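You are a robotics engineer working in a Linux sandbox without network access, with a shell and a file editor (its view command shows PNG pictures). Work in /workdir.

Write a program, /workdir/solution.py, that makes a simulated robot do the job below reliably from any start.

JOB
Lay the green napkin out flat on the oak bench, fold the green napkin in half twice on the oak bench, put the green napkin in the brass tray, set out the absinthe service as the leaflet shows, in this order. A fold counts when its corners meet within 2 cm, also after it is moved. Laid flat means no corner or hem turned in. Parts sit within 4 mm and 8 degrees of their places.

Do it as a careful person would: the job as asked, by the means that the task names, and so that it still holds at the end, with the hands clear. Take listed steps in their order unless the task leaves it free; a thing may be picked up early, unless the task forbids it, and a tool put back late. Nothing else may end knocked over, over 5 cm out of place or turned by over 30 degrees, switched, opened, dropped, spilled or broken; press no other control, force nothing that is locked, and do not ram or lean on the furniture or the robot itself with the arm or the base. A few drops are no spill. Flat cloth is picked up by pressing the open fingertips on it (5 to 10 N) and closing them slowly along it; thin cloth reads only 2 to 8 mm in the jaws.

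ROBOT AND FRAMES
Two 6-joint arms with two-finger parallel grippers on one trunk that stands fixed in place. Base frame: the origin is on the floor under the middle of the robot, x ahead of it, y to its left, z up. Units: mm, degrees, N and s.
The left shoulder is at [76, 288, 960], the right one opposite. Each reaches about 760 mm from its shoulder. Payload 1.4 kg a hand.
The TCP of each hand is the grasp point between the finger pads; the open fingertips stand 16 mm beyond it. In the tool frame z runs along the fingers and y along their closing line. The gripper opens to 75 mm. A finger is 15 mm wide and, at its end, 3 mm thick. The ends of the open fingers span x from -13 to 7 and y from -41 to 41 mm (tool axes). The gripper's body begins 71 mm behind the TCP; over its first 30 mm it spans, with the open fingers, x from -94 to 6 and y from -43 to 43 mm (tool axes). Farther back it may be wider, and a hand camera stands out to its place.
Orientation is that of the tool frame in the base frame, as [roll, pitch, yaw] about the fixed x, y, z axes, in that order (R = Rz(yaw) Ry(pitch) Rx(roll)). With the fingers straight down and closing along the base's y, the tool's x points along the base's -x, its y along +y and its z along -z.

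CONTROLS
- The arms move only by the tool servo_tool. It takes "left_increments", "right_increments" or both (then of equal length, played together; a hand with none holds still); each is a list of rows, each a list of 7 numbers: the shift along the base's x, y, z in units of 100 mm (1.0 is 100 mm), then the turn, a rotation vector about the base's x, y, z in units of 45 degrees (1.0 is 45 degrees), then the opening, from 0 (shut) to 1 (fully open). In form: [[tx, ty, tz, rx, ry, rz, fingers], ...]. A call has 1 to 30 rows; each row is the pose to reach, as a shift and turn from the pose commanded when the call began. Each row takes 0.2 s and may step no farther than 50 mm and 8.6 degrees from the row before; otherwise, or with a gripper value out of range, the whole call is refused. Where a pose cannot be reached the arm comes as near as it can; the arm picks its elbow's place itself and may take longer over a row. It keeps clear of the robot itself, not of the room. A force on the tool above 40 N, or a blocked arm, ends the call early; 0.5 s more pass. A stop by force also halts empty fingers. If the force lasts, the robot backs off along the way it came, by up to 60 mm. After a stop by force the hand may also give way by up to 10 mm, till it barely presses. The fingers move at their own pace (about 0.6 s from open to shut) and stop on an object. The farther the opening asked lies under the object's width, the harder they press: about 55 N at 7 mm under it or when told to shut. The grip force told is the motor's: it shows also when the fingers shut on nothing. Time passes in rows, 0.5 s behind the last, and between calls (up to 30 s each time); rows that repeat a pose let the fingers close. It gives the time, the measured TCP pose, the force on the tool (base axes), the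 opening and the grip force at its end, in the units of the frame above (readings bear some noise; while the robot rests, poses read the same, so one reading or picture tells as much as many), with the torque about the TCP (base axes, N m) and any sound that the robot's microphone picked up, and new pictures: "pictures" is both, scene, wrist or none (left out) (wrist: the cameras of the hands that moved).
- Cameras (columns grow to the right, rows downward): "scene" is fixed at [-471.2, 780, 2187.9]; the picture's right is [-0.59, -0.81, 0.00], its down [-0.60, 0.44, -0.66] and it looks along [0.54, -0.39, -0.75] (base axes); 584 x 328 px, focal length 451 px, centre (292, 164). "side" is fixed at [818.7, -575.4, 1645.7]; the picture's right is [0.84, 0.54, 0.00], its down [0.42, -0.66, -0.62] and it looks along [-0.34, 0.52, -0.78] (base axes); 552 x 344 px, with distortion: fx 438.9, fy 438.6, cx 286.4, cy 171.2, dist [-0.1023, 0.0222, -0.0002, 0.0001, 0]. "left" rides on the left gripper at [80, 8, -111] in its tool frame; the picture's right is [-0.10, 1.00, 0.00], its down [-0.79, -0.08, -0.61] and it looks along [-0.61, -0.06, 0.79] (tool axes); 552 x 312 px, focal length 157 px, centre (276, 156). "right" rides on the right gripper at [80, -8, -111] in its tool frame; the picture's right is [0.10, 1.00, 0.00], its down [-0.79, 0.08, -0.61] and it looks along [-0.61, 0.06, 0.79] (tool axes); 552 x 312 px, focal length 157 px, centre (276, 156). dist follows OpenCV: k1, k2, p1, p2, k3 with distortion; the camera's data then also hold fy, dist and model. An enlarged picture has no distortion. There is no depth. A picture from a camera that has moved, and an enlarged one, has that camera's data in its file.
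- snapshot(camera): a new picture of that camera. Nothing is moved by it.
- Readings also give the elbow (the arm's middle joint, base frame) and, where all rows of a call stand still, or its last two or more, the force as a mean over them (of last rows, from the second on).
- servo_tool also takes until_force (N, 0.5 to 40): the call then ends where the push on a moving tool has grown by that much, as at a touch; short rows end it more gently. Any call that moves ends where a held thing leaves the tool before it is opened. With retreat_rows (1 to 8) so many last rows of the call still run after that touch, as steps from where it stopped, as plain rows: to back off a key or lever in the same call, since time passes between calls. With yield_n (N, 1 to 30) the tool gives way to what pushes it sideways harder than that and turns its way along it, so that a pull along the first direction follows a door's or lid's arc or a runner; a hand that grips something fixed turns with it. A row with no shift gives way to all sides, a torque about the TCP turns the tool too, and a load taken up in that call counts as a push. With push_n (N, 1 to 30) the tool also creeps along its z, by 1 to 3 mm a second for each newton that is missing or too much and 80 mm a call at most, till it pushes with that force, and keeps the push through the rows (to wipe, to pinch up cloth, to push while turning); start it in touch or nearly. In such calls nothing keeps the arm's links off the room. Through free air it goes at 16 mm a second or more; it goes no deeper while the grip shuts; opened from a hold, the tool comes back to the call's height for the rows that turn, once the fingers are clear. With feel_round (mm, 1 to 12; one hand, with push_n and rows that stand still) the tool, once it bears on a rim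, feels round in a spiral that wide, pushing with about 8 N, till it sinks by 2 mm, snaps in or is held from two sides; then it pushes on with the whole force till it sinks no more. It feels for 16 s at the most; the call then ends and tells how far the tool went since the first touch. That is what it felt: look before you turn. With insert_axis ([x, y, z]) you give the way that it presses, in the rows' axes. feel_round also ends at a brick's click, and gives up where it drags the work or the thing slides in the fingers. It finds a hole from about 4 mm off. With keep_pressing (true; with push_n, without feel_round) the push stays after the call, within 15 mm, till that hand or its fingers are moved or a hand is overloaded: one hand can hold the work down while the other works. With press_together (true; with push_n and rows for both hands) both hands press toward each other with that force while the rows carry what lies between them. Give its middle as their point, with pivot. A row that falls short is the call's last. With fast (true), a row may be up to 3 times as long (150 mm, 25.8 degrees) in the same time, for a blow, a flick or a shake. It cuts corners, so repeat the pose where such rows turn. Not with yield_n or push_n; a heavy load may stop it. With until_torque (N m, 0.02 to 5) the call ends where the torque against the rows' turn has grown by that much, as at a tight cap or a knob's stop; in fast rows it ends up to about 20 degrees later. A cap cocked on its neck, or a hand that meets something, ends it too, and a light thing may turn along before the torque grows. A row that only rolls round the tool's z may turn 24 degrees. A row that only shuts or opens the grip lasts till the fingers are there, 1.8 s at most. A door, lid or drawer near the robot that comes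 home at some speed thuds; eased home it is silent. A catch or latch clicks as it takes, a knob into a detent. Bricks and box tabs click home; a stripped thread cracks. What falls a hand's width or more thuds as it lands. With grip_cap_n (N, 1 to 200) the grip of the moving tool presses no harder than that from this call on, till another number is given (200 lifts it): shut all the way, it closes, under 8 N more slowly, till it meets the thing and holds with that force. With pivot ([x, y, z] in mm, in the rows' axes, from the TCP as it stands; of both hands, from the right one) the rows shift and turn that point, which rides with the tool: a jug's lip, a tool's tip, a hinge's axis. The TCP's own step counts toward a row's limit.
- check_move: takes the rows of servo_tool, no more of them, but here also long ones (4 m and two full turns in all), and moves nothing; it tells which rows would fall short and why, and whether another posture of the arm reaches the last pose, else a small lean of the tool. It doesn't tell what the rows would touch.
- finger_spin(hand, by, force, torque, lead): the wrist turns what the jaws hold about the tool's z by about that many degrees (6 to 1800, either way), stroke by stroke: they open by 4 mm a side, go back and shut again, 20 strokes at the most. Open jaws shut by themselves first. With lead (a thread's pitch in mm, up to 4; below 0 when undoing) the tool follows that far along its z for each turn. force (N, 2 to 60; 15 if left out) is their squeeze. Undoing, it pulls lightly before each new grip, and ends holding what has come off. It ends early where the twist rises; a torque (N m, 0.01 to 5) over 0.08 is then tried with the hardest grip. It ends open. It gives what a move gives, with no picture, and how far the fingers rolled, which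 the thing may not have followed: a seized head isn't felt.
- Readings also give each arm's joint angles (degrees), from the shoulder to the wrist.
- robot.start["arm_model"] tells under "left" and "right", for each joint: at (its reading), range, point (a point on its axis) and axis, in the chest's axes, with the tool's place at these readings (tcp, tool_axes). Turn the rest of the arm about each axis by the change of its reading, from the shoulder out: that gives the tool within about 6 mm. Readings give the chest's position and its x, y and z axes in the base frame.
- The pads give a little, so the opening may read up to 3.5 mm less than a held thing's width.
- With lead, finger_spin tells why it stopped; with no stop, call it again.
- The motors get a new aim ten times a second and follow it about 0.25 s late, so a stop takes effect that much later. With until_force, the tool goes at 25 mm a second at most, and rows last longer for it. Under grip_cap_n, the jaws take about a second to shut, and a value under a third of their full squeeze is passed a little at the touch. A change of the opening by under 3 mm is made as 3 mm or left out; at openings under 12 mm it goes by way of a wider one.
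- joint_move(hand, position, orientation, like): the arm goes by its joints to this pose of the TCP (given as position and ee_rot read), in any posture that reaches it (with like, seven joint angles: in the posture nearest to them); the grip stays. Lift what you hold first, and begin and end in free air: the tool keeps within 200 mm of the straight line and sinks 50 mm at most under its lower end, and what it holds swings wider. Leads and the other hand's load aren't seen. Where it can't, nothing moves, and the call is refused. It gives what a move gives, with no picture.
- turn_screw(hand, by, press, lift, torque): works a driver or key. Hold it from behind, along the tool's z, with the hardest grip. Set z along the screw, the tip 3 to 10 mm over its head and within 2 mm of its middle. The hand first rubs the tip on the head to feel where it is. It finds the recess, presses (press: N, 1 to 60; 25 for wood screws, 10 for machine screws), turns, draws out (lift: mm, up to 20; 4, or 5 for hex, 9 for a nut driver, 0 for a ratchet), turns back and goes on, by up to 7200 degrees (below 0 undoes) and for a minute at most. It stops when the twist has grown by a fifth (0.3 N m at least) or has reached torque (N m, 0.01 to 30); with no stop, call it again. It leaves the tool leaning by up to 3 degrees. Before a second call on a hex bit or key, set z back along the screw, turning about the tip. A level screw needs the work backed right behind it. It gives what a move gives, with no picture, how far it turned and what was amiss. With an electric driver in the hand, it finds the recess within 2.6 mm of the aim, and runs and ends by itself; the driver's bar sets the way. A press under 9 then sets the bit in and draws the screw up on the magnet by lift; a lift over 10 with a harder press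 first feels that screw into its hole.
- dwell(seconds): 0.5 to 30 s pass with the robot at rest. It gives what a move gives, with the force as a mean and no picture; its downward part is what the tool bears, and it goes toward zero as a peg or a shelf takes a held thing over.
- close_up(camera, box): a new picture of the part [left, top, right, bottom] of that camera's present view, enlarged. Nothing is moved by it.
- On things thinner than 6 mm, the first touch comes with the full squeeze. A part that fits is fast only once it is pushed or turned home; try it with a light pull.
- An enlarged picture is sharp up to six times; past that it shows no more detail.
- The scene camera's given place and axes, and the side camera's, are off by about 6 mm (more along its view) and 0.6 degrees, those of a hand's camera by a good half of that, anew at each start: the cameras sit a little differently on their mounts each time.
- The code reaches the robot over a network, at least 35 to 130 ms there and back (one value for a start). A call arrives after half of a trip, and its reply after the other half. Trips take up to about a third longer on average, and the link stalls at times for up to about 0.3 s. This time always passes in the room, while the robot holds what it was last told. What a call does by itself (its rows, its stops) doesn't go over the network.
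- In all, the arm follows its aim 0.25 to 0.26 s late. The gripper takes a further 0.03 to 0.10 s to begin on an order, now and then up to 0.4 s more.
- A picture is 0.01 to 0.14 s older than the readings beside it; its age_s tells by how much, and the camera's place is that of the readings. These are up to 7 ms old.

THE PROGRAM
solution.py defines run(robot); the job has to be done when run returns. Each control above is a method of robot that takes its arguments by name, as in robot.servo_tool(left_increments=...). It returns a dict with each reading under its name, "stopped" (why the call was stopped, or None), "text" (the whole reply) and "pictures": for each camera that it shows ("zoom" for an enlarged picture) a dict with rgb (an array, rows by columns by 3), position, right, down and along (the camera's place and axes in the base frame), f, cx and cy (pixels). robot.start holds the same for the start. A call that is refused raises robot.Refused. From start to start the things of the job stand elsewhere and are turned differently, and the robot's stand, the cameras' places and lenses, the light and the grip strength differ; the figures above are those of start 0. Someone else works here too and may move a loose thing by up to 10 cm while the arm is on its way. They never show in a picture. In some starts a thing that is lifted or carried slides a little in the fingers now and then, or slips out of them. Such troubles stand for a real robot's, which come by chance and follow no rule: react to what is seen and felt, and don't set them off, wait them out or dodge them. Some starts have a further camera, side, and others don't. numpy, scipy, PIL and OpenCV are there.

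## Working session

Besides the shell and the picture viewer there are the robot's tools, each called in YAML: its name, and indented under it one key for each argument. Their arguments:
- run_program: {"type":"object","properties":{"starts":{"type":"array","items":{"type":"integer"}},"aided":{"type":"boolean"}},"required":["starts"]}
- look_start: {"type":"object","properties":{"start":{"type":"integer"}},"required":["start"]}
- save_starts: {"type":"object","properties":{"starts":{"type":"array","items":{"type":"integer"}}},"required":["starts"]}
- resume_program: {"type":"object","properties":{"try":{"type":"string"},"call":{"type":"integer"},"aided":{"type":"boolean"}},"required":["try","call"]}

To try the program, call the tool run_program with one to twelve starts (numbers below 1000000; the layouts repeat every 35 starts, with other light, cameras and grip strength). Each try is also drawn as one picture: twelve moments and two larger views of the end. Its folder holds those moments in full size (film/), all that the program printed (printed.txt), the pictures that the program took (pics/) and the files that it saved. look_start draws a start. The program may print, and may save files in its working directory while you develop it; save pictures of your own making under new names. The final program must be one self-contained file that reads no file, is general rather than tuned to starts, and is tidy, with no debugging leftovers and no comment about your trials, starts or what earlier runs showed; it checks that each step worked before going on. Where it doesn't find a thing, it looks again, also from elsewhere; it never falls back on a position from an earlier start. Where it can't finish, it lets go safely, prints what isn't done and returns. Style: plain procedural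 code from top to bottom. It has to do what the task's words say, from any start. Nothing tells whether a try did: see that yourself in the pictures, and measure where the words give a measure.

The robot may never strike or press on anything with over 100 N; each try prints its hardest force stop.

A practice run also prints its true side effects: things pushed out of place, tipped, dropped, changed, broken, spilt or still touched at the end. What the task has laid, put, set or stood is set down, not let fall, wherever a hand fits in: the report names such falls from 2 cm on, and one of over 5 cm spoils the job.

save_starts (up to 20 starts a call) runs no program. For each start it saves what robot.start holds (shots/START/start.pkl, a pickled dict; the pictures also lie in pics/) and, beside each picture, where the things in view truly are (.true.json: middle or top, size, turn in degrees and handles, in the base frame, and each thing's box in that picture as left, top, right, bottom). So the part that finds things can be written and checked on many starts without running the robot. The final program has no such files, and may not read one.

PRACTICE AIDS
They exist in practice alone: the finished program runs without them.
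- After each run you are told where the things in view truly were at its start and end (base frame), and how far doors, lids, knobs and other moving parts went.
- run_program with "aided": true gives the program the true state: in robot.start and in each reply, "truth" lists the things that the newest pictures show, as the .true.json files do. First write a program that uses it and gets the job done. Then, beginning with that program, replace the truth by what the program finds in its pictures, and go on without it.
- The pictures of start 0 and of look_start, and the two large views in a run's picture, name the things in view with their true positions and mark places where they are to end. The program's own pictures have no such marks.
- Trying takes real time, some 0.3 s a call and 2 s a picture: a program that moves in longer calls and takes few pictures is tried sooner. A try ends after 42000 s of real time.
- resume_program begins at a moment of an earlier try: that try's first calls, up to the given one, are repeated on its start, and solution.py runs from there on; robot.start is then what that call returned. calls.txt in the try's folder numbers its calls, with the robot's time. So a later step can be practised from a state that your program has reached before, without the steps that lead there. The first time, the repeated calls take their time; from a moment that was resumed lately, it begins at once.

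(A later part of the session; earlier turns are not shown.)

run_program:
  starts: [420,421,422,425,426,427,432,436,442,445,449,450]
  aided: true

```text
start 420: the program ran to its end; ended at 1390 s after 580 calls; force stops 0; side effects: none; picture: runs/109_start420/film.png
truly, at the start (base frame, mm): green napkin middle [499.0, 104.0, 758.0], its own corners [[436.0, 115.0, 736.0], [488.0, -4.0, 736.0], [492.0, 109.0, 806.0], [510.0, 226.0, 736.0]], 18% lying open; oak bench top [587.0, 220.0, 735.0], turned -90.0 degrees; linen tray top [439.0, 413.0, 739.0], turned -93.0 degrees; walnut serving plank middle [515.0, -259.0, 766.0], turned -91.0 degrees; reservoir glass middle [247.0, -173.0, 789.0], turned 176.0 degrees; small carafe middle [411.0, -188.0, 800.0], turned -63.0 degrees; absinthe miniature middle [394.0, -285.0, 784.0], turned -148.0 degrees; dripper bowl middle [282.0, -248.0, 756.0], turned -173.0 degrees; absinthe sugar cube middle [304.0, -149.0, 752.0], turned -151.0 degrees; carafe stopper middle [294.0, -391.0, 759.0], turned 71.0 degrees; stirrer middle [369.0, -371.0, 803.0], turned -91.0 degrees; absinthe board middle [401.0, -258.0, 753.0], turned -91.0 degrees
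truly, at the end (base frame, mm): green napkin middle [318.0, 183.0, 751.0], its own corners [[328.0, 275.0, 736.0], [305.0, 161.0, 735.0], [378.0, 76.0, 737.0], [325.0, 92.0, 742.0]], 22% lying open; oak bench top [587.0, 220.0, 735.0], turned -90.0 degrees; linen tray top [440.0, 447.0, 739.0], turned -94.0 degrees; walnut serving plank middle [515.0, -259.0, 766.0], turned -91.0 degrees; reservoir glass middle [247.0, -173.0, 789.0], turned 176.0 degrees; small carafe middle [411.0, -188.0, 800.0], turned -63.0 degrees; absinthe miniature middle [394.0, -285.0, 784.0], turned -148.0 degrees; dripper bowl middle [282.0, -248.0, 756.0], turned -173.0 degrees; absinthe sugar cube middle [304.0, -149.0, 752.0], turned -151.0 degrees; carafe stopper middle [294.0, -391.0, 759.0], turned 71.0 degrees; stirrer middle [369.0, -371.0, 803.0], turned -91.0 degrees; absinthe board middle [401.0, -258.0, 753.0], turned -91.0 degrees; brass tray middle [440.0, 447.0, 746.0], turned -94.0 degrees; small wooden bin middle [753.0, -331.0, 772.0], turned -85.0 degrees
heap 1 0.91 0.95 0.99 FLAT; set [0, 3] strip [  7 369  12 377]; mis 14.5 -4; mis 5.6 -1; fold 17/17; box [189 190] 6; doubled right doubled right doubled left heap 1 0.22 NOT the napkin does not lie flat

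start 421: the program ran to its end; ended at 1368 s after 606 calls; force stops 0; side effects: none; picture: runs/109_start421/film.png
truly, at the start (base frame, mm): green napkin middle [500.0, 104.0, 758.0], its own corners [[436.0, 114.0, 736.0], [488.0, -4.0, 736.0], [503.0, 129.0, 802.0], [514.0, 226.0, 738.0]], 18% lying open; oak bench top [587.0, 220.0, 735.0], turned -90.0 degrees; linen tray top [410.0, 353.0, 739.0], turned -89.0 degrees; walnut serving plank middle [507.0, -250.0, 766.0], turned -87.0 degrees; reservoir glass middle [394.0, -168.0, 789.0], turned 99.0 degrees; small carafe middle [385.0, -253.0, 800.0], turned 84.0 degrees; absinthe miniature middle [268.0, -318.0, 784.0], turned -67.0 degrees; dripper bowl middle [312.0, -176.0, 756.0], turned -87.0 degrees; absinthe sugar cube middle [438.0, -240.0, 752.0], turned 80.0 degrees; carafe stopper middle [432.0, -322.0, 759.0], turned -102.0 degrees; stirrer middle [368.0, -372.0, 804.0], turned -87.0 degrees; absinthe board middle [392.0, -256.0, 753.0], turned -87.0 degrees; brass tray middle [410.0, 353.0, 746.0], turned -89.0 degrees
truly, at the end (base frame, mm): green napkin middle [381.0, 91.0, 740.0], its own corners [[511.0, -43.0, 736.0], [544.0, 204.0, 736.0], [278.0, 288.0, 736.0], [264.0, -78.0, 736.0]], 64% lying open; oak bench top [587.0, 220.0, 735.0], turned -90.0 degrees; linen tray top [410.0, 452.0, 739.0], turned -91.0 degrees; walnut serving plank middle [507.0, -250.0, 766.0], turned -87.0 degrees; reservoir glass middle [394.0, -168.0, 789.0], turned 99.0 degrees; small carafe middle [385.0, -253.0, 800.0], turned 84.0 degrees; absinthe miniature middle [268.0, -318.0, 784.0], turned -67.0 degrees; dripper bowl middle [312.0, -176.0, 756.0], turned -87.0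 degrees; absinthe sugar cube middle [438.0, -240.0, 752.0], turned 80.0 degrees; carafe stopper middle [432.0, -322.0, 759.0], turned -102.0 degrees; stirrer middle [368.0, -372.0, 804.0], turned -87.0 degrees; absinthe board middle [392.0, -256.0, 753.0], turned -87.0 degrees; brass tray middle [410.0, 452.0, 746.0], turned -91.0 degrees; small wooden bin middle [767.0, -314.0, 772.0], turned -94.0 degrees
heap 1 0.94 0.95 1.0 1.0 FLAT; set [6, 1] set [3] strip [  3 372   3 375]; mis 15.0 3; mis 9.4 -3; fold 9/9; box [189 194] 7; heap 1 0.22 heap 1 0.64 NOT the napkin does not lie flat

start 422: the program ran to its end; ended at 2215 s after 957 calls; force stops 0; side effects: none; picture: runs/109_start422/film.png
truly, at the start (base frame, mm): green napkin middle [499.0, 104.0, 758.0], its own corners [[436.0, 115.0, 736.0], [488.0, -4.0, 736.0], [492.0, 109.0, 806.0], [510.0, 226.0, 736.0]], 18% lying open; oak bench top [587.0, 220.0, 735.0], turned -90.0 degrees; linen tray top [426.0, 388.0, 739.0], turned -102.0 degrees; walnut serving plank middle [516.0, -253.0, 766.0], turned -92.0 degrees; reservoir glass middle [419.0, -155.0, 789.0], turned -92.0 degrees; small carafe middle [416.0, -240.0, 800.0], turned -92.0 degrees; absinthe miniature middle [304.0, -370.0, 784.0], turned -125.0 degrees; dripper bowl middle [328.0, -162.0, 756.0], turned -92.0 degrees; absinthe sugar cube middle [258.0, -259.0, 752.0], turned 160.0 degrees; carafe stopper middle [265.0, -197.0, 759.0], turned 148.0 degrees; stirrer middle [368.0, -361.0, 803.0], turned -92.0 degrees; absinthe board middle [401.0, -249.0, 753.0], turned -92.0 degrees; brass tray middle [426.0, 388.0, 746.0], turned -102.0 degrees
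truly, at the end (base frame, mm): green napkin middle [414.0, 41.0, 738.0], its own corners [[499.0, -52.0, 745.0], [505.0, -49.0, 736.0], [505.0, -48.0, 737.0], [496.0, -49.0, 744.0]], 26% lying open; oak bench top [587.0, 220.0, 735.0], turned -90.0 degrees; linen tray top [431.0, 477.0, 739.0], turned -106.0 degrees; walnut serving plank middle [516.0, -253.0, 766.0], turned -92.0 degrees; reservoir glass middle [419.0, -155.0, 789.0], turned -92.0 degrees; small carafe middle [416.0, -240.0, 800.0], turned -92.0 degrees; absinthe miniature middle [304.0, -370.0, 784.0], turned -125.0 degrees; dripper bowl middle [328.0, -162.0, 756.0], turned -92.0 degrees; absinthe sugar cube middle [258.0, -259.0, 752.0], turned 160.0 degrees; carafe stopper middle [265.0, -197.0, 759.0], turned 148.0 degrees; stirrer middle [368.0, -361.0, 803.0], turned -92.0 degrees; brass tray middle [431.0, 477.0, 746.0], turned -106.0 degrees; absinthe board middle [401.0, -249.0, 753.0], turned -92.0 degrees
heap 1 0.77 0.93 0.98 0.99 untuck l 9 0.84 0.94 0.95 untuck l 42 0.95 0.95 pair 1.0 0.84 0.99 untuck l 12 0.93 0.93 untuck l 26 0.95 0.98 0.98 0.98 FLAT; set [3, 5] set [3] strip [  4 377   2 373]; mis 15.6 4; mis 10.1 -3; fold 12/9; box [192 195] 8;

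start 425: the program ran to its end; ended at 1337 s after 573 calls; force stops 0; side effects: none; picture: runs/109_start425/film.png
truly, at the start (base frame, mm): green napkin middle [499.0, 104.0, 758.0], its own corners [[436.0, 115.0, 736.0], [488.0, -4.0, 736.0], [492.0, 109.0, 806.0], [510.0, 226.0, 736.0]], 18% lying open; oak bench top [587.0, 220.0, 735.0], turned -90.0 degrees; linen tray top [402.0, 467.0, 739.0], turned -93.0 degrees; walnut serving plank middle [501.0, -261.0, 766.0], turned -88.0 degrees; reservoir glass middle [331.0, -158.0, 789.0], turned -75.0 degrees; small carafe middle [394.0, -284.0, 800.0], turned -113.0 degrees; absinthe miniature middle [428.0, -370.0, 784.0], turned -158.0 degrees; dripper bowl middle [238.0, -165.0, 756.0], turned -74.0 degrees; absinthe sugar cube middle [285.0, -418.0, 743.0], turned 113.0 degrees; carafe stopper middle [228.0, -238.0, 759.0], turned 90.0 degrees; stirrer middle [360.0, -378.0, 803.0], turned -88.0 degrees; absinthe board middle [387.0, -264.0, 753.0], turned -88.0 degrees; brass tray middle [402.0, 467.0, 746.0], turned -93.0 degrees
truly, at the end (base frame, mm): green napkin middle [443.0, 166.0, 751.0], its own corners [[490.0, 188.0, 736.0], [444.0, 182.0, 735.0], [294.0, 116.0, 739.0], [381.0, 48.0, 736.0]], 25% lying open; oak bench top [587.0, 220.0, 735.0], turned -90.0 degrees; linen tray top [402.0, 467.0, 739.0], turned -93.0 degrees; walnut serving plank middle [501.0, -261.0, 766.0], turned -88.0 degrees; reservoir glass middle [333.0, -159.0, 789.0], turned -81.0 degrees; small carafe middle [394.0, -284.0, 800.0], turned -113.0 degrees; absinthe miniature middle [428.0, -370.0, 784.0], turned -158.0 degrees; dripper bowl middle [238.0, -165.0, 756.0], turned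 -74.0 degrees; absinthe sugar cube middle [285.0, -418.0, 743.0], turned 113.0 degrees; carafe stopper middle [228.0, -238.0, 759.0], turned 90.0 degrees; stirrer middle [360.0, -378.0, 803.0], turned -88.0 degrees; absinthe board middle [387.0, -264.0, 753.0], turned -88.0 degrees; small wooden bin middle [758.0, -270.0, 772.0], turned -100.0 degrees; brass tray middle [402.0, 467.0, 746.0], turned -93.0 degrees
heap 1 0.95 0.96 1.0 1.0 FLAT; set [2, -7] set [-1] strip [  3 378   1 375]; mis 14.8 1; mis 10.0 2; fold 5/5; box [193 188] 6; doubled right doubled left heap 1 0.46 doubled right heap 1 0.25 NOT the napkin does not lie flat

start 426: the program ran to its end; ended at 1231 s after 525 calls; force stops 0; side effects: none; picture: runs/109_start426/film.png
truly, at the start (base frame, mm): green napkin middle [499.0, 104.0, 758.0], its own corners [[436.0, 115.0, 736.0], [488.0, -4.0, 736.0], [492.0, 109.0, 806.0], [510.0, 226.0, 736.0]], 18% lying open; oak bench top [587.0, 220.0, 735.0], turned -90.0 degrees; linen tray top [401.0, 405.0, 739.0], turned -61.0 degrees; walnut serving plank middle [499.0, -262.0, 766.0], turned -88.0 degrees; reservoir glass middle [401.0, -207.0, 789.0], turned -174.0 degrees; small carafe middle [400.0, -289.0, 800.0], turned -91.0 degrees; absinthe miniature middle [399.0, -379.0, 784.0], turned 130.0 degrees; dripper bowl middle [250.0, -220.0, 756.0], turned -80.0 degrees; absinthe sugar cube middle [237.0, -294.0, 752.0], turned -22.0 degrees; carafe stopper middle [298.0, -394.0, 759.0], turned -21.0 degrees; stirrer middle [359.0, -381.0, 804.0], turned -88.0 degrees; absinthe board middle [384.0, -267.0, 753.0], turned -88.0 degrees; brass tray middle [401.0, 405.0, 746.0], turned -61.0 degrees
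truly, at the end (base frame, mm): green napkin middle [394.0, -47.0, 755.0], its own corners [[492.0, -13.0, 736.0], [421.0, -85.0, 736.0], [335.0, -56.0, 753.0], [287.0, -40.0, 736.0]], 17% lying open; oak bench top [587.0, 220.0, 735.0], turned -90.0 degrees; linen tray top [385.0, 478.0, 739.0], turned -57.0 degrees; walnut serving plank middle [499.0, -262.0, 766.0], turned -88.0 degrees; reservoir glass middle [401.0, -207.0, 789.0], turned -174.0 degrees; small carafe middle [400.0, -289.0, 800.0], turned -91.0 degrees; absinthe miniature middle [399.0, -379.0, 784.0], turned 130.0 degrees; dripper bowl middle [250.0, -220.0, 756.0], turned -80.0 degrees; absinthe sugar cube middle [237.0, -294.0, 752.0], turned -22.0 degrees; carafe stopper middle [298.0, -394.0, 759.0], turned -21.0 degrees; stirrer middle [359.0, -381.0, 804.0], turned -88.0 degrees; absinthe board middle [384.0, -267.0, 753.0], turned -88.0 degrees; small wooden bin middle [700.0, -280.0, 772.0], turned -73.0 degrees; brass tray middle [385.0, 478.0, 746.0], turned -57.0 degrees
heap 1 0.84 0.91 1.0 FLAT; set [3, 0] strip [  3 375  14 376]; mis 15.0 -5; mis 7.3 -1; fold 19/18; box [192 195] 10; doubled right heap 1 0.23 doubled right heap 1 0.17 NOT the napkin does not lie flat

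start 427: the program ran to its end; ended at 1506 s after 627 calls; force stops 0; side effects: none; picture: runs/109_start427/film.png
truly, at the start (base frame, mm): green napkin middle [499.0, 104.0, 758.0], its own corners [[436.0, 115.0, 736.0], [488.0, -4.0, 736.0], [492.0, 109.0, 806.0], [510.0, 226.0, 736.0]], 18% lying open; oak bench top [587.0, 220.0, 735.0], turned -90.0 degrees; linen tray top [413.0, 407.0, 739.0], turned -90.0 degrees; walnut serving plank middle [491.0, -194.0, 766.0], turned -89.0 degrees; reservoir glass middle [399.0, -161.0, 789.0], turned -88.0 degrees; small carafe middle [260.0, -375.0, 800.0], turned -138.0 degrees; absinthe miniature middle [407.0, -379.0, 784.0], turned 66.0 degrees; dripper bowl middle [265.0, -133.0, 756.0], turned 73.0 degrees; absinthe sugar cube middle [326.0, -384.0, 752.0], turned 31.0 degrees; carafe stopper middle [272.0, -226.0, 759.0], turned -42.0 degrees; stirrer middle [361.0, -370.0, 803.0], turned -88.0 degrees; absinthe board middle [387.0, -257.0, 753.0], turned -88.0 degrees; brass tray middle [413.0, 407.0, 746.0], turned -90.0 degrees
truly, at the end (base frame, mm): green napkin middle [381.0, 113.0, 744.0], its own corners [[542.0, 107.0, 741.0], [510.0, 251.0, 745.0], [257.0, 296.0, 736.0], [224.0, 31.0, 736.0]], 53% lying open; oak bench top [587.0, 220.0, 735.0], turned -90.0 degrees; walnut serving plank middle [491.0, -194.0, 766.0], turned -89.0 degrees; reservoir glass middle [399.0, -161.0, 789.0], turned -88.0 degrees; small carafe middle [260.0, -375.0, 800.0], turned -138.0 degrees; absinthe miniature middle [407.0, -379.0, 784.0], turned 66.0 degrees; dripper bowl middle [387.0, -273.0, 756.0], turned 78.0 degrees; absinthe sugar cube middle [326.0, -384.0, 752.0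], turned 31.0 degrees; carafe stopper middle [272.0, -226.0, 759.0], turned -42.0 degrees; stirrer middle [361.0, -370.0, 803.0], turned -88.0 degrees; brass tray middle [357.0, 506.0, 746.0], turned -95.0 degrees; absinthe board middle [387.0, -257.0, 753.0], turned -88.0 degrees
heap 1 0.91 0.96 1.0 FLAT; set [-4, -3] strip [  4 363  21 374]; mis 18.1 2; mis 8.2 1; fold 23/22; box [189 191] 8; doubled left heap 1 0.24 heap 1 0.53 NOT the napkin does not lie flat

start 432: the program ran to its end; ended at 1269 s after 529 calls; force stops 0; side effects: none; picture: runs/109_start432/film.png
truly, at the start (base frame, mm): green napkin middle [499.0, 104.0, 758.0], its own corners [[436.0, 115.0, 736.0], [488.0, -4.0, 736.0], [492.0, 109.0, 806.0], [510.0, 226.0, 736.0]], 18% lying open; oak bench top [587.0, 220.0, 735.0], turned -90.0 degrees; linen tray top [393.0, 393.0, 739.0], turned -65.0 degrees; walnut serving plank middle [502.0, -284.0, 766.0], turned -98.0 degrees; reservoir glass middle [402.0, -166.0, 789.0], turned -92.0 degrees; small carafe middle [385.0, -250.0, 800.0], turned -136.0 degrees; absinthe miniature middle [267.0, -246.0, 784.0], turned 146.0 degrees; dripper bowl middle [288.0, -116.0, 754.0], turned -153.0 degrees; absinthe sugar cube middle [359.0, -334.0, 752.0], turned -178.0 degrees; carafe stopper middle [252.0, -350.0, 759.0], turned -88.0 degrees; stirrer middle [351.0, -371.0, 803.0], turned -92.0 degrees; absinthe board middle [384.0, -260.0, 753.0], turned -92.0 degrees; brass tray middle [393.0, 393.0, 746.0], turned -65.0 degrees
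truly, at the end (base frame, mm): green napkin middle [396.0, 150.0, 742.0], its own corners [[597.0, 155.0, 740.0], [233.0, 196.0, 737.0], [232.0, 293.0, 740.0], [503.0, 251.0, 736.0]], 50% lying open; oak bench top [587.0, 220.0, 735.0], turned -90.0 degrees; linen tray top [390.0, 477.0, 739.0], turned -57.0 degrees; walnut serving plank middle [502.0, -284.0, 766.0], turned -98.0 degrees; reservoir glass middle [402.0, -166.0, 789.0], turned -92.0 degrees; small carafe middle [385.0, -250.0, 800.0], turned -136.0 degrees; absinthe miniature middle [267.0, -246.0, 784.0], turned 146.0 degrees; dripper bowl middle [315.0, -183.0, 756.0], turned 167.0 degrees; absinthe sugar cube middle [359.0, -334.0, 752.0], turned -178.0 degrees; carafe stopper middle [252.0, -350.0, 759.0], turned -88.0 degrees; stirrer middle [350.0, -371.0, 803.0], turned -92.0 degrees; absinthe board middle [384.0, -260.0, 753.0], turned -92.0 degrees; brass tray middle [390.0, 477.0, 746.0], turned -57.0 degrees; small wooden bin middle [789.0, -313.0, 772.0], turned -104.0 degrees
heap 1 0.88 0.98 0.99 FLAT; set [-4, -2] strip [  1 375   4 376]; mis 13.8 2; mis 8.5 0; fold 4/4; box [193 189] 6; doubled right heap 1 0.5 NOT the napkin does not lie flat

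start 436: the program ran to its end; ended at 1418 s after 588 calls; force stops 0; side effects: none; picture: runs/109_start436/film.png
truly, at the start (base frame, mm): green napkin middle [499.0, 104.0, 758.0], its own corners [[436.0, 115.0, 736.0], [488.0, -4.0, 736.0], [492.0, 109.0, 806.0], [510.0, 226.0, 736.0]], 18% lying open; oak bench top [587.0, 220.0, 735.0], turned -90.0 degrees; linen tray top [421.0, 402.0, 739.0], turned -92.0 degrees; walnut serving plank middle [499.0, -253.0, 766.0], turned -88.0 degrees; reservoir glass middle [395.0, -162.0, 789.0], turned -88.0 degrees; small carafe middle [248.0, -340.0, 800.0], turned 64.0 degrees; absinthe miniature middle [422.0, -331.0, 784.0], turned 166.0 degrees; dripper bowl middle [242.0, -250.0, 756.0], turned -75.0 degrees; absinthe sugar cube middle [283.0, -132.0, 752.0], turned 41.0 degrees; carafe stopper middle [346.0, -284.0, 759.0], turned -14.0 degrees; stirrer middle [359.0, -373.0, 803.0], turned -88.0 degrees; absinthe board middle [384.0, -258.0, 753.0], turned -88.0 degrees; brass tray middle [421.0, 402.0, 746.0], turned -92.0 degrees
truly, at the end (base frame, mm): green napkin middle [487.0, 168.0, 751.0], its own corners [[557.0, 195.0, 755.0], [393.0, 80.0, 736.0], [313.0, 155.0, 739.0], [424.0, 197.0, 736.0]], 22% lying open; oak bench top [587.0, 220.0, 735.0], turned -90.0 degrees; linen tray top [422.0, 450.0, 739.0], turned -93.0 degrees; walnut serving plank middle [499.0, -253.0, 766.0], turned -88.0 degrees; reservoir glass middle [395.0, -162.0, 789.0], turned -88.0 degrees; small carafe middle [248.0, -340.0, 800.0], turned 64.0 degrees; absinthe miniature middle [422.0, -331.0, 784.0], turned 166.0 degrees; dripper bowl middle [242.0, -250.0, 756.0], turned -75.0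 degrees; absinthe sugar cube middle [372.0, -233.0, 752.0], turned -91.0 degrees; carafe stopper middle [346.0, -284.0, 759.0], turned -14.0 degrees; stirrer middle [359.0, -373.0, 803.0], turned -88.0 degrees; absinthe board middle [384.0, -258.0, 753.0], turned -88.0 degrees
heap 1 0.93 0.98 0.99 FLAT; set [-1, 2] strip [  3 374   3 376]; mis 13.2 8; mis 9.2 0; fold 6/6; box [194 189] 5; doubled right doubled right doubled right heap 1 0.23 heap 1 0.22 NOT the napkin does not lie flat

start 442: the program ran to its end; ended at 1393 s after 598 calls; force stops 1, the hardest at 42 N; side effects: none; picture: runs/109_start442/film.png
truly, at the start (base frame, mm): green napkin middle [499.0, 104.0, 758.0], its own corners [[436.0, 115.0, 736.0], [488.0, -4.0, 736.0], [492.0, 109.0, 806.0], [510.0, 226.0, 736.0]], 18% lying open; oak bench top [587.0, 220.0, 735.0], turned -90.0 degrees; linen tray top [410.0, 434.0, 739.0], turned -68.0 degrees; walnut serving plank middle [517.0, -259.0, 766.0], turned -93.0 degrees; reservoir glass middle [307.0, -365.0, 789.0], turned 1.0 degrees; small carafe middle [427.0, -145.0, 800.0], turned 100.0 degrees; absinthe miniature middle [384.0, -222.0, 784.0], turned -86.0 degrees; dripper bowl middle [328.0, -120.0, 756.0], turned 21.0 degrees; absinthe sugar cube middle [370.0, -311.0, 752.0], turned -176.0 degrees; carafe stopper middle [238.0, -289.0, 759.0], turned -174.0 degrees; stirrer middle [367.0, -365.0, 803.0], turned -93.0 degrees; absinthe board middle [402.0, -253.0, 753.0], turned -93.0 degrees; brass tray middle [410.0, 434.0, 746.0], turned -68.0 degrees
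truly, at the end (base frame, mm): green napkin middle [401.0, 139.0, 741.0], its own corners [[544.0, 324.0, 740.0], [462.0, 37.0, 736.0], [271.0, -53.0, 736.0], [254.0, 312.0, 737.0]], 65% lying open; oak bench top [587.0, 220.0, 735.0], turned -90.0 degrees; linen tray top [377.0, 489.0, 739.0], turned -69.0 degrees; walnut serving plank middle [517.0, -259.0, 766.0], turned -93.0 degrees; reservoir glass middle [307.0, -365.0, 789.0], turned 1.0 degrees; small carafe middle [427.0, -145.0, 800.0], turned 100.0 degrees; absinthe miniature middle [384.0, -222.0, 784.0], turned -86.0 degrees; dripper bowl middle [315.0, -175.0, 756.0], turned 21.0 degrees; absinthe sugar cube middle [370.0, -311.0, 752.0], turned -176.0 degrees; carafe stopper middle [238.0, -289.0, 759.0], turned -174.0 degrees; stirrer middle [367.0, -365.0, 803.0], turned -93.0 degrees; absinthe board middle [402.0, -253.0, 753.0], turned -93.0 degrees
heap 1 0.91 0.99 0.99 1.0 FLAT; set [-9, 2] set [5] set [3] strip [ 38 377  15 377]; mis 17.5 7; mis 10.1 -2; fold 45/45; box [201 207] 15; doubled left heap 1 0.19 heap 1 0.65 NOT the napkin does not lie flat

start 445: the program ran to its end; ended at 1363 s after 588 calls; force stops 0; side effects: none; picture: runs/109_start445/film.png
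truly, at the start (base frame, mm): green napkin middle [549.0, 54.0, 758.0], its own corners [[486.0, 65.0, 736.0], [538.0, -54.0, 736.0], [542.0, 59.0, 806.0], [560.0, 176.0, 736.0]], 18% lying open; oak bench top [637.0, 170.0, 735.0], turned -90.0 degrees; linen tray top [455.0, 392.0, 739.0], turned -119.0 degrees; walnut serving plank middle [566.0, -314.0, 766.0], turned -90.0 degrees; reservoir glass middle [453.0, -185.0, 789.0], turned 175.0 degrees; small carafe middle [431.0, -276.0, 800.0], turned -21.0 degrees; absinthe miniature middle [295.0, -312.0, 784.0], turned -25.0 degrees; dripper bowl middle [364.0, -171.0, 754.0], turned 72.0 degrees; absinthe sugar cube middle [382.0, -427.0, 752.0], turned -98.0 degrees; carafe stopper middle [292.0, -187.0, 759.0], turned 112.0 degrees; stirrer middle [421.0, -425.0, 803.0], turned -90.0 degrees; absinthe board middle [451.0, -313.0, 753.0], turned -90.0 degrees; brass tray middle [455.0, 392.0, 746.0], turned -119.0 degrees
truly, at the end (base frame, mm): green napkin middle [434.0, 109.0, 754.0], its own corners [[455.0, 118.0, 738.0], [285.0, 56.0, 736.0], [315.0, 44.0, 736.0], [462.0, 114.0, 736.0]], 20% lying open; oak bench top [637.0, 170.0, 735.0], turned -90.0 degrees; linen tray top [461.0, 430.0, 739.0], turned -123.0 degrees; walnut serving plank middle [566.0, -314.0, 766.0], turned -90.0 degrees; reservoir glass middle [330.0, -249.0, 789.0], turned 176.0 degrees; small carafe middle [431.0, -276.0, 800.0], turned -21.0 degrees; absinthe miniature middle [295.0, -312.0, 784.0], turned -25.0 degrees; dripper bowl middle [463.0, -368.0, 756.0], turned 60.0 degrees; absinthe sugar cube middle [382.0, -427.0, 752.0], turned -98.0 degrees; carafe stopper middle [292.0, -187.0, 759.0], turned 112.0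 degrees; stirrer middle [421.0, -425.0, 803.0], turned -90.0 degrees; brass tray middle [461.0, 430.0, 746.0], turned -123.0 degrees; absinthe board middle [451.0, -313.0, 753.0], turned -90.0 degrees; small wooden bin middle [810.0, -319.0, 772.0], turned -114.0 degrees
heap 1 0.91 0.95 1.0 0.99 0.99 FLAT; set [-5, 0] set [4] strip [ 11 374   3 366]; mis 12.1 2; mis 8.1 2; fold 10/10; box [195 194] 9; doubled right doubled right doubled right heap 1 0.2 NOT the napkin does not lie flat

start 449: the program ran to its end; ended at 1652 s after 707 calls; force stops 1, the hardest at 59 N; side effects: none; picture: runs/109_start449/film.png
truly, at the start (base frame, mm): green napkin middle [549.0, 54.0, 758.0], its own corners [[486.0, 65.0, 736.0], [538.0, -54.0, 736.0], [542.0, 59.0, 806.0], [560.0, 176.0, 736.0]], 18% lying open; oak bench top [637.0, 170.0, 735.0], turned -90.0 degrees; linen tray top [466.0, 349.0, 739.0], turned -93.0 degrees; walnut serving plank middle [560.0, -315.0, 766.0], turned -90.0 degrees; reservoir glass middle [460.0, -220.0, 789.0], turned -90.0 degrees; small carafe middle [460.0, -305.0, 800.0], turned -90.0 degrees; absinthe miniature middle [408.0, -368.0, 784.0], turned -29.0 degrees; dripper bowl middle [337.0, -212.0, 756.0], turned 90.0 degrees; absinthe sugar cube middle [388.0, -168.0, 747.0], turned -50.0 degrees; carafe stopper middle [283.0, -418.0, 759.0], turned 20.0 degrees; stirrer middle [415.0, -429.0, 804.0], turned -90.0 degrees; absinthe board middle [445.0, -315.0, 753.0], turned -90.0 degrees; brass tray middle [466.0, 349.0, 746.0], turned -93.0 degrees
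truly, at the end (base frame, mm): green napkin middle [403.0, 56.0, 741.0], its own corners [[596.0, 189.0, 741.0], [512.0, 60.0, 736.0], [299.0, -133.0, 736.0], [258.0, 223.0, 745.0]], 61% lying open; oak bench top [637.0, 170.0, 735.0], turned -90.0 degrees; linen tray top [465.0, 397.0, 739.0], turned -94.0 degrees; walnut serving plank middle [557.0, -317.0, 766.0], turned -89.0 degrees; reservoir glass middle [455.0, -224.0, 789.0], turned -89.0 degrees; small carafe middle [457.0, -309.0, 800.0], turned -89.0 degrees; absinthe miniature middle [406.0, -374.0, 784.0], turned -27.0 degrees; dripper bowl middle [330.0, -225.0, 756.0], turned 91.0 degrees; absinthe sugar cube middle [310.0, -290.0, 752.0], turned -87.0 degrees; carafe stopper middle [283.0, -427.0, 759.0], turned 22.0 degrees; stirrer middle [416.0, -434.0, 803.0], turned -89.0 degrees; brass tray middle [465.0, 397.0, 746.0], turned -94.0 degrees; absinthe board middle [442.0, -320.0, 753.0], turned -89.0 degrees
heap 1 0.72 0.88 0.83 0.87 0.97 0.97 FLAT; set [-3, 2] strip [  8 375  16 375]; mis 18.3 11; mis 9.6 1; fold 17/16; box [196 195] 10; doubled right heap 1 0.33 doubled left doubled right heap 1 0.61 NOT the napkin does not lie flat

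start 450: the program ran to its end; ended at 1759 s after 728 calls; force stops 0; side effects: none; picture: runs/109_start450/film.png
truly, at the start (base frame, mm): green napkin middle [451.0, 54.0, 758.0], its own corners [[386.0, 65.0, 736.0], [438.0, -54.0, 736.0], [450.0, 75.0, 801.0], [472.0, 169.0, 738.0]], 18% lying open; oak bench top [537.0, 170.0, 735.0], turned -90.0 degrees; linen tray top [368.0, 274.0, 739.0], turned -71.0 degrees; walnut serving plank middle [471.0, -315.0, 766.0], turned -91.0 degrees; reservoir glass middle [326.0, -209.0, 789.0], turned -71.0 degrees; small carafe middle [359.0, -363.0, 800.0], turned -89.0 degrees; absinthe miniature middle [281.0, -425.0, 784.0], turned -91.0 degrees; dripper bowl middle [207.0, -414.0, 756.0], turned -19.0 degrees; absinthe sugar cube middle [196.0, -277.0, 752.0], turned 18.0 degrees; carafe stopper middle [245.0, -206.0, 759.0], turned 0.0 degrees; stirrer middle [325.0, -427.0, 803.0], turned -91.0 degrees; absinthe board middle [356.0, -314.0, 753.0], turned -91.0 degrees; brass tray middle [368.0, 274.0, 746.0], turned -71.0 degrees
truly, at the end (base frame, mm): green napkin middle [434.0, 65.0, 736.0], its own corners [[622.0, -119.0, 736.0], [249.0, -121.0, 742.0], [246.0, 250.0, 736.0], [618.0, 255.0, 739.0]], 98% lying open; oak bench top [537.0, 170.0, 735.0], turned -90.0 degrees; linen tray top [354.0, 431.0, 739.0], turned -70.0 degrees; walnut serving plank middle [471.0, -315.0, 766.0], turned -91.0 degrees; reservoir glass middle [326.0, -209.0, 789.0], turned -71.0 degrees; small carafe middle [359.0, -363.0, 800.0], turned -89.0 degrees; absinthe miniature middle [281.0, -425.0, 784.0], turned -91.0 degrees; dripper bowl middle [207.0, -414.0, 756.0], turned -19.0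 degrees; absinthe sugar cube middle [196.0, -277.0, 752.0], turned 18.0 degrees; carafe stopper middle [245.0, -206.0, 759.0], turned 0.0 degrees; stirrer middle [325.0, -427.0, 803.0], turned -91.0 degrees; brass tray middle [354.0, 431.0, 746.0], turned -70.0 degrees; absinthe board middle [356.0, -314.0, 753.0], turned -91.0 degrees; small wooden bin middle [658.0, -342.0, 772.0], turned -74.0 degrees
heap 1 0.95 0.99 1.0 FLAT; set [-1, 0] strip [  2 375   3 374]; mis 10.8 3; mis 8.1 4; fold 15/14; box [197 185] 8; doubled right heap 1 0.34 heap 1 0.86 0.94 0.99 0.98 0.98 FLAT;
```

```bash
cd /workdir/dev; for s in 420 426 427 442 445 449 450; do echo == $s; grep -E "^!!|flat\?|before|moved|hung|hang|strip|hems|mark (flat|pinched|strip)" ../runs/109_start$s/dev.txt | awk '/mark flat/{f=1} {if(f)print; else last=$0}' | head -22 | cut -c1-220; done
```

```text
== 420
== mark flat call 318 t=738.0 real 1377
before #321 [[243, 294, 736], [247, -74, 737], [626, -75, 736], [618, 300, 742]] 0.99 742.0
   hems left [187.9 182.5]
   hems right [185.8 188.5]
   hems left [186.  185.9]
   hems right [188.7 185.2]
   hems left [167.3 165.5]
   hems right [155.8 164.2]
   moved [ 24.  44. -43. -16.] [1.7, 2.0]
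== mark pinched call 338 t=787.7 real 1511
hung #340 [[638, 306, 741], [633, -54, 766], [630, -64, 753], [656, 306, 746]] 0.14 929.0
   hang 156 [array([175., 170.]), array([152., 165.])]
strip #343 [[511, 304, 736], [487, -65, 736], [499, -68, 737], [510, 309, 741]] 0.49 761.0
== mark strip call 343 t=801.5 real 1560
   flat? 0.247 [[305.0, -59.0], [492.0, -65.0], [499.0, 120.0], [312.0, 122.0]] [2. 2. 2. 2.] [181. 187. 185. 187.] [85, 86, 86, 85]
   flat? 0.208 [[234.0, 84.0], [379.0, 71.0], [384.0, 308.0], [249.0, 320.0]] [ 4. 14.  2. 51.] [236. 146. 237. 135.] [111, 107, 107, 122]
== 426
== mark flat call 258 t=593.1 real 1119
before #261 [[245, 284, 738], [240, -89, 736], [615, -99, 736], [622, 276, 737]] 1.0 741.0
   hems left [183.8 184.5]
   hems right [186.1 186.5]
   hems left [185.  181.5]
   hems right [186.3 186. ]
   hems left [166.7 163.8]
   hems right [174.9 160.2]
   moved [ 17.  29. -22. -20.] [1.9, 2.2]
== mark pinched call 278 t=627.1 real 1196
hung #280 [[623, 309, 753], [608, -52, 763], [652, -61, 754], [656, 313, 756]] 0.13 938.0
   hang 159 [array([170., 167.]), array([158., 167.])]
strip #282 [[498, 307, 736], [494, -68, 736], [508, -68, 736], [501, 308, 737]] 0.49 761.0
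== mark strip call 282 t=640.6 real 1237
   flat? 0.249 [[301.0, -70.0], [488.0, -83.0], [500.0, 107.0], [311.0, 109.0]] [2. 2. 2. 2.] [179. 188. 190. 189.] [84, 84, 85, 88]
!! call 402 stopped in row 9 (right hand): the held thing left the tool; the commanded pose is now the measured one []
   flat? 0.208 [[263.0, 239.0], [475.0, 59.0], [549.0, 178.0], [355.0, 347.0]] [35. 56.  4. 43.] [142. 278. 140. 258.] [124, 114, 125, 111]
!! call 496 stopped in row 30 (left hand): the held thing left the tool; the commanded pose is now the measured one []
   flat? 0.162 [[284.0, -40.0], [380.0, -165.0], [503.0, -35.0], [384.0, 77.0]] [ 2.  2. 11. 53.] [154. 157. 179. 164.] [115, 108, 102, 106]
== 427
== mark flat call 277 t=645.9 real 1056
before #279 [[246, 348, 736], [231, -25, 738], [609, -41, 736], [621, 334, 737]] 1.0 739.0
   hems left [181.  186.8]
   hems right [190.6 193.9]
   hems left [186.2 190.3]
   hems right [191.4 194.8]
   hems left [168.2 167.5]
   hems right [178.1 175.9]
   moved [ 17.  17. -22. -19.] [2.0, 1.7]
== mark pinched call 296 t=676.6 real 1130
hung #298 [[657, 361, 753], [607, 2, 769], [637, -13, 771], [666, 356, 757]] 0.11 947.0
   hang 165 [array([172., 168.]), array([163., 161.])]
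strip #300 [[511, 366, 736], [483, 4, 735], [498, -12, 736], [510, 362, 738]] 0.5 759.0
== mark strip call 300 t=690.2 real 1175
   flat? 0.249 [[310.0, 11.0], [500.0, 3.0], [503.0, 184.0], [313.0, 191.0]] [2. 2. 2. 2.] [180. 191. 182. 190.] [85, 83, 84, 86]
   flat? 0.195 [[269.0, 214.0], [374.0, 87.0], [565.0, 245.0], [460.0, 372.0]] [48. 41.  3. 58.] [248. 164. 248. 164.] [105, 43, 114, 70]
   flat? 0.504 [[230.0, 0.0], [530.0, -21.0], [552.0, 278.0], [248.0, 301.0]] [ 2. 77. 41.  2.] [301. 301. 300. 305.] [72, 85, 45, 0]
== 442
== mark flat call 306 t=693.0 real 1112
before #309 [[255, 316, 736], [242, -60, 736], [619, -72, 736], [630, 304, 736]] 1.0 740.0
   hems left [188.  190.5]
   hems right [183.5 188.1]
   hems left [188.8 198. ]
   hems right [186.  183.7]
   hems left [193.8 188.2]
   hems left [193.2 189.8]
   hems left [175.5 163.1]
   hems right [171. 165.]
   moved [ 27.  15. -18. -16.] [1.9, 2.1]
== mark pinched call 338 t=742.1 real 1215
hung #340 [[637, 336, 764], [617, -35, 760], [680, -50, 762], [656, 319, 736]] 0.1 939.0
   hang 162 [array([157., 185.]), array([163., 161.])]
strip #342 [[479, 336, 738], [511, -40, 736], [514, -55, 736], [515, 322, 736]] 0.52 761.0
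== mark strip call 342 t=755.6 real 1259
   flat? 0.267 [[296.0, -52.0], [503.0, -60.0], [512.0, 123.0], [315.0, 126.0]] [2. 2. 2. 2.] [179. 208. 183. 197.] [84, 90, 81, 82]
   flat? 0.17 [[300.0, 117.0], [561.0, 102.0], [598.0, 221.0], [306.0, 236.0]] [40.  2. 38. 36.] [119. 262. 124. 292.] [113, 124, 111, 119]
   flat? 0.63 [[253.0, 312.0], [239.0, -53.0], [565.0, -49.0], [543.0, 317.0]] [ 2. 12. 78.  2.] [290. 365. 326. 367.] [74, 89, 42, 14]
== 445
== mark flat call 381 t=873.7 real 1341
before #383 [[273, 259, 736], [267, -117, 736], [642, -122, 736], [650, 252, 736]] 0.99 742.0
   hems left [186.3 187. ]
   hems right [185.4 186.5]
   hems left [184.  189.7]
   hems right [184.4 185. ]
   hems left [188.8 184.6]
   hems left [173.5 162. ]
   hems right [167.3 168. ]
   moved [ 21.  17. -17. -25.] [1.9, 1.9]
== mark pinched call 406 t=909.4 real 1428
hung #408 [[635, 266, 759], [634, -100, 750], [671, -103, 753], [661, 268, 763]] 0.13 944.0
   hang 161 [array([170., 166.]), array([168., 165.])]
strip #410 [[503, 262, 736], [513, -112, 736], [515, -109, 736], [504, 257, 746]] 0.49 760.0
== mark strip call 410 t=923.0 real 1477
   flat? 0.252 [[316.0, 60.0], [316.0, -123.0], [504.0, -123.0], [510.0, 68.0]] [2. 2. 2. 2.] [194. 183. 189. 190.] [84, 83, 89, 87]
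!! call 490 stopped in row 9 (right hand): the held thing left the tool; the commanded pose is now the measured one []
!! call 574 None ['left hand out of reach, approached as far as the arm can: row 6 (row 6: joint 4 at its end (1 is at the shoulder); short by 9.0 mm and 3.0 degrees)']
   flat? 0.174 [[263.0, 122.0], [293.0, 9.0], [577.0, 86.0], [546.0, 198.0]] [35. 40. 26. 54.] [294. 117. 294. 117.] [121, 117, 114, 112]
== 449
== mark flat call 361 t=813.6 real 1298
before #363 [[268, 237, 736], [265, -134, 741], [639, -136, 740], [640, 235, 736]] 0.97 747.0
   hems left [185.5 186.2]
   hems right [186.3 186.8]
   hems left [188.5 191.5]
   hems right [186.  183.1]
   hems left [173.3 170.2]
   hems right [169.  167.9]
   moved [ 16.  19. -24. -19.] [2.1, 1.7]
== mark pinched call 380 t=839.6 real 1369
hung #382 [[630, 261, 758], [622, -99, 762], [678, -98, 756], [663, 271, 761]] 0.14 942.0
   hang 163 [array([170., 167.]), array([163., 169.])]
strip #384 [[496, 258, 737], [502, -117, 736], [514, -110, 745], [500, 265, 738]] 0.49 763.0
== mark strip call 384 t=852.8 real 1415
   flat? 0.258 [[307.0, -123.0], [494.0, -129.0], [505.0, 52.0], [311.0, 60.0]] [2. 2. 2. 2.] [183. 187. 182. 194.] [81, 84, 83, 85]
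   flat? 0.3 [[279.0, 287.0], [312.0, -85.0], [487.0, -80.0], [439.0, 305.0]] [ 2.  2. 78. 86.] [161. 373. 175. 388.] [122, 125, 82, 96]
   flat? 0.592 [[251.0, 218.0], [270.0, -135.0], [606.0, -117.0], [586.0, 240.0]] [ 2.  2. 94. 64.] [336. 354. 336. 357.] [11, 79, 63, 52]
== 450
== mark flat call 277 t=647.1 real 1164
before #279 [[231, 221, 736], [264, -153, 736], [640, -117, 737], [605, 254, 737]] 1.0 740.0
   hems left [188.6 186.8]
   hems right [181.  191.9]
   hems left [191.4 193.2]
   hems right [186.  185.3]
   hems left [173.1 168.1]
   hems right [166.8 168.2]
   moved [ 18.  18. -22. -16.] [1.9, 1.9]
== mark pinched call 296 t=672.1 real 1213
hung #298 [[620, 275, 749], [628, -96, 756], [653, -96, 756], [642, 274, 754]] 0.12 937.0
   hang 162 [array([174., 169.]), array([167., 167.])]
strip #300 [[483, 268, 737], [505, -107, 736], [508, -106, 738], [485, 268, 738]] 0.5 765.0
== mark strip call 300 t=685.5 real 1257
!! call 313 None ['right hand out of reach, approached as far as the arm can: row 17 (row 17: the arm would meet the other arm; short by 18.0 mm and 7.0 degrees)']
!! call 316 None ['right hand out of reach, approached as far as the arm can: row 14 (row 14: the arm would meet the other arm; short by 12.0 mm and 5.0 degrees)']
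   flat? 0.253 [[311.0, 51.0], [314.0, -129.0], [510.0, -117.0], [504.0, 59.0]] [2. 2. 2. 2.] [193. 180. 197. 176.] [86, 81, 87, 81]
   flat? 0.31 [[250.0, 258.0], [272.0, -96.0], [491.0, -82.0], [469.0, 270.0]] [  2.   2. 128.  75.] [219. 355. 219. 353.] [108, 124, 109, 86]
   flat? 0.852 [[226.0, -129.0], [574.0, -127.0], [571.0, 233.0], [227.0, 238.0]] [ 2.  2.  2. 46.] [367. 348. 360. 344.] [0, 0, 13, 36]
   flat? 0.942 [[242.0, -120.0], [612.0, -143.0], [605.0, 220.0], [248.0, 238.0]] [2. 2. 2. 2.] [358. 370. 364. 358.] [0, 0, 3, 3]
   flat? 0.976 [[240.0, -130.0], [612.0, -141.0], [627.0, 228.0], [257.0, 236.0]] [2. 2. 2. 2.] [366. 373. 370. 370.] [1, 0, 2, 2]
   flat? 0.972 [[242.0, -125.0], [615.0, -142.0], [628.0, 225.0], [257.0, 240.0]] [2. 2. 2. 2.] [365. 374. 368. 371.] [0, 1, 3, 3]
```

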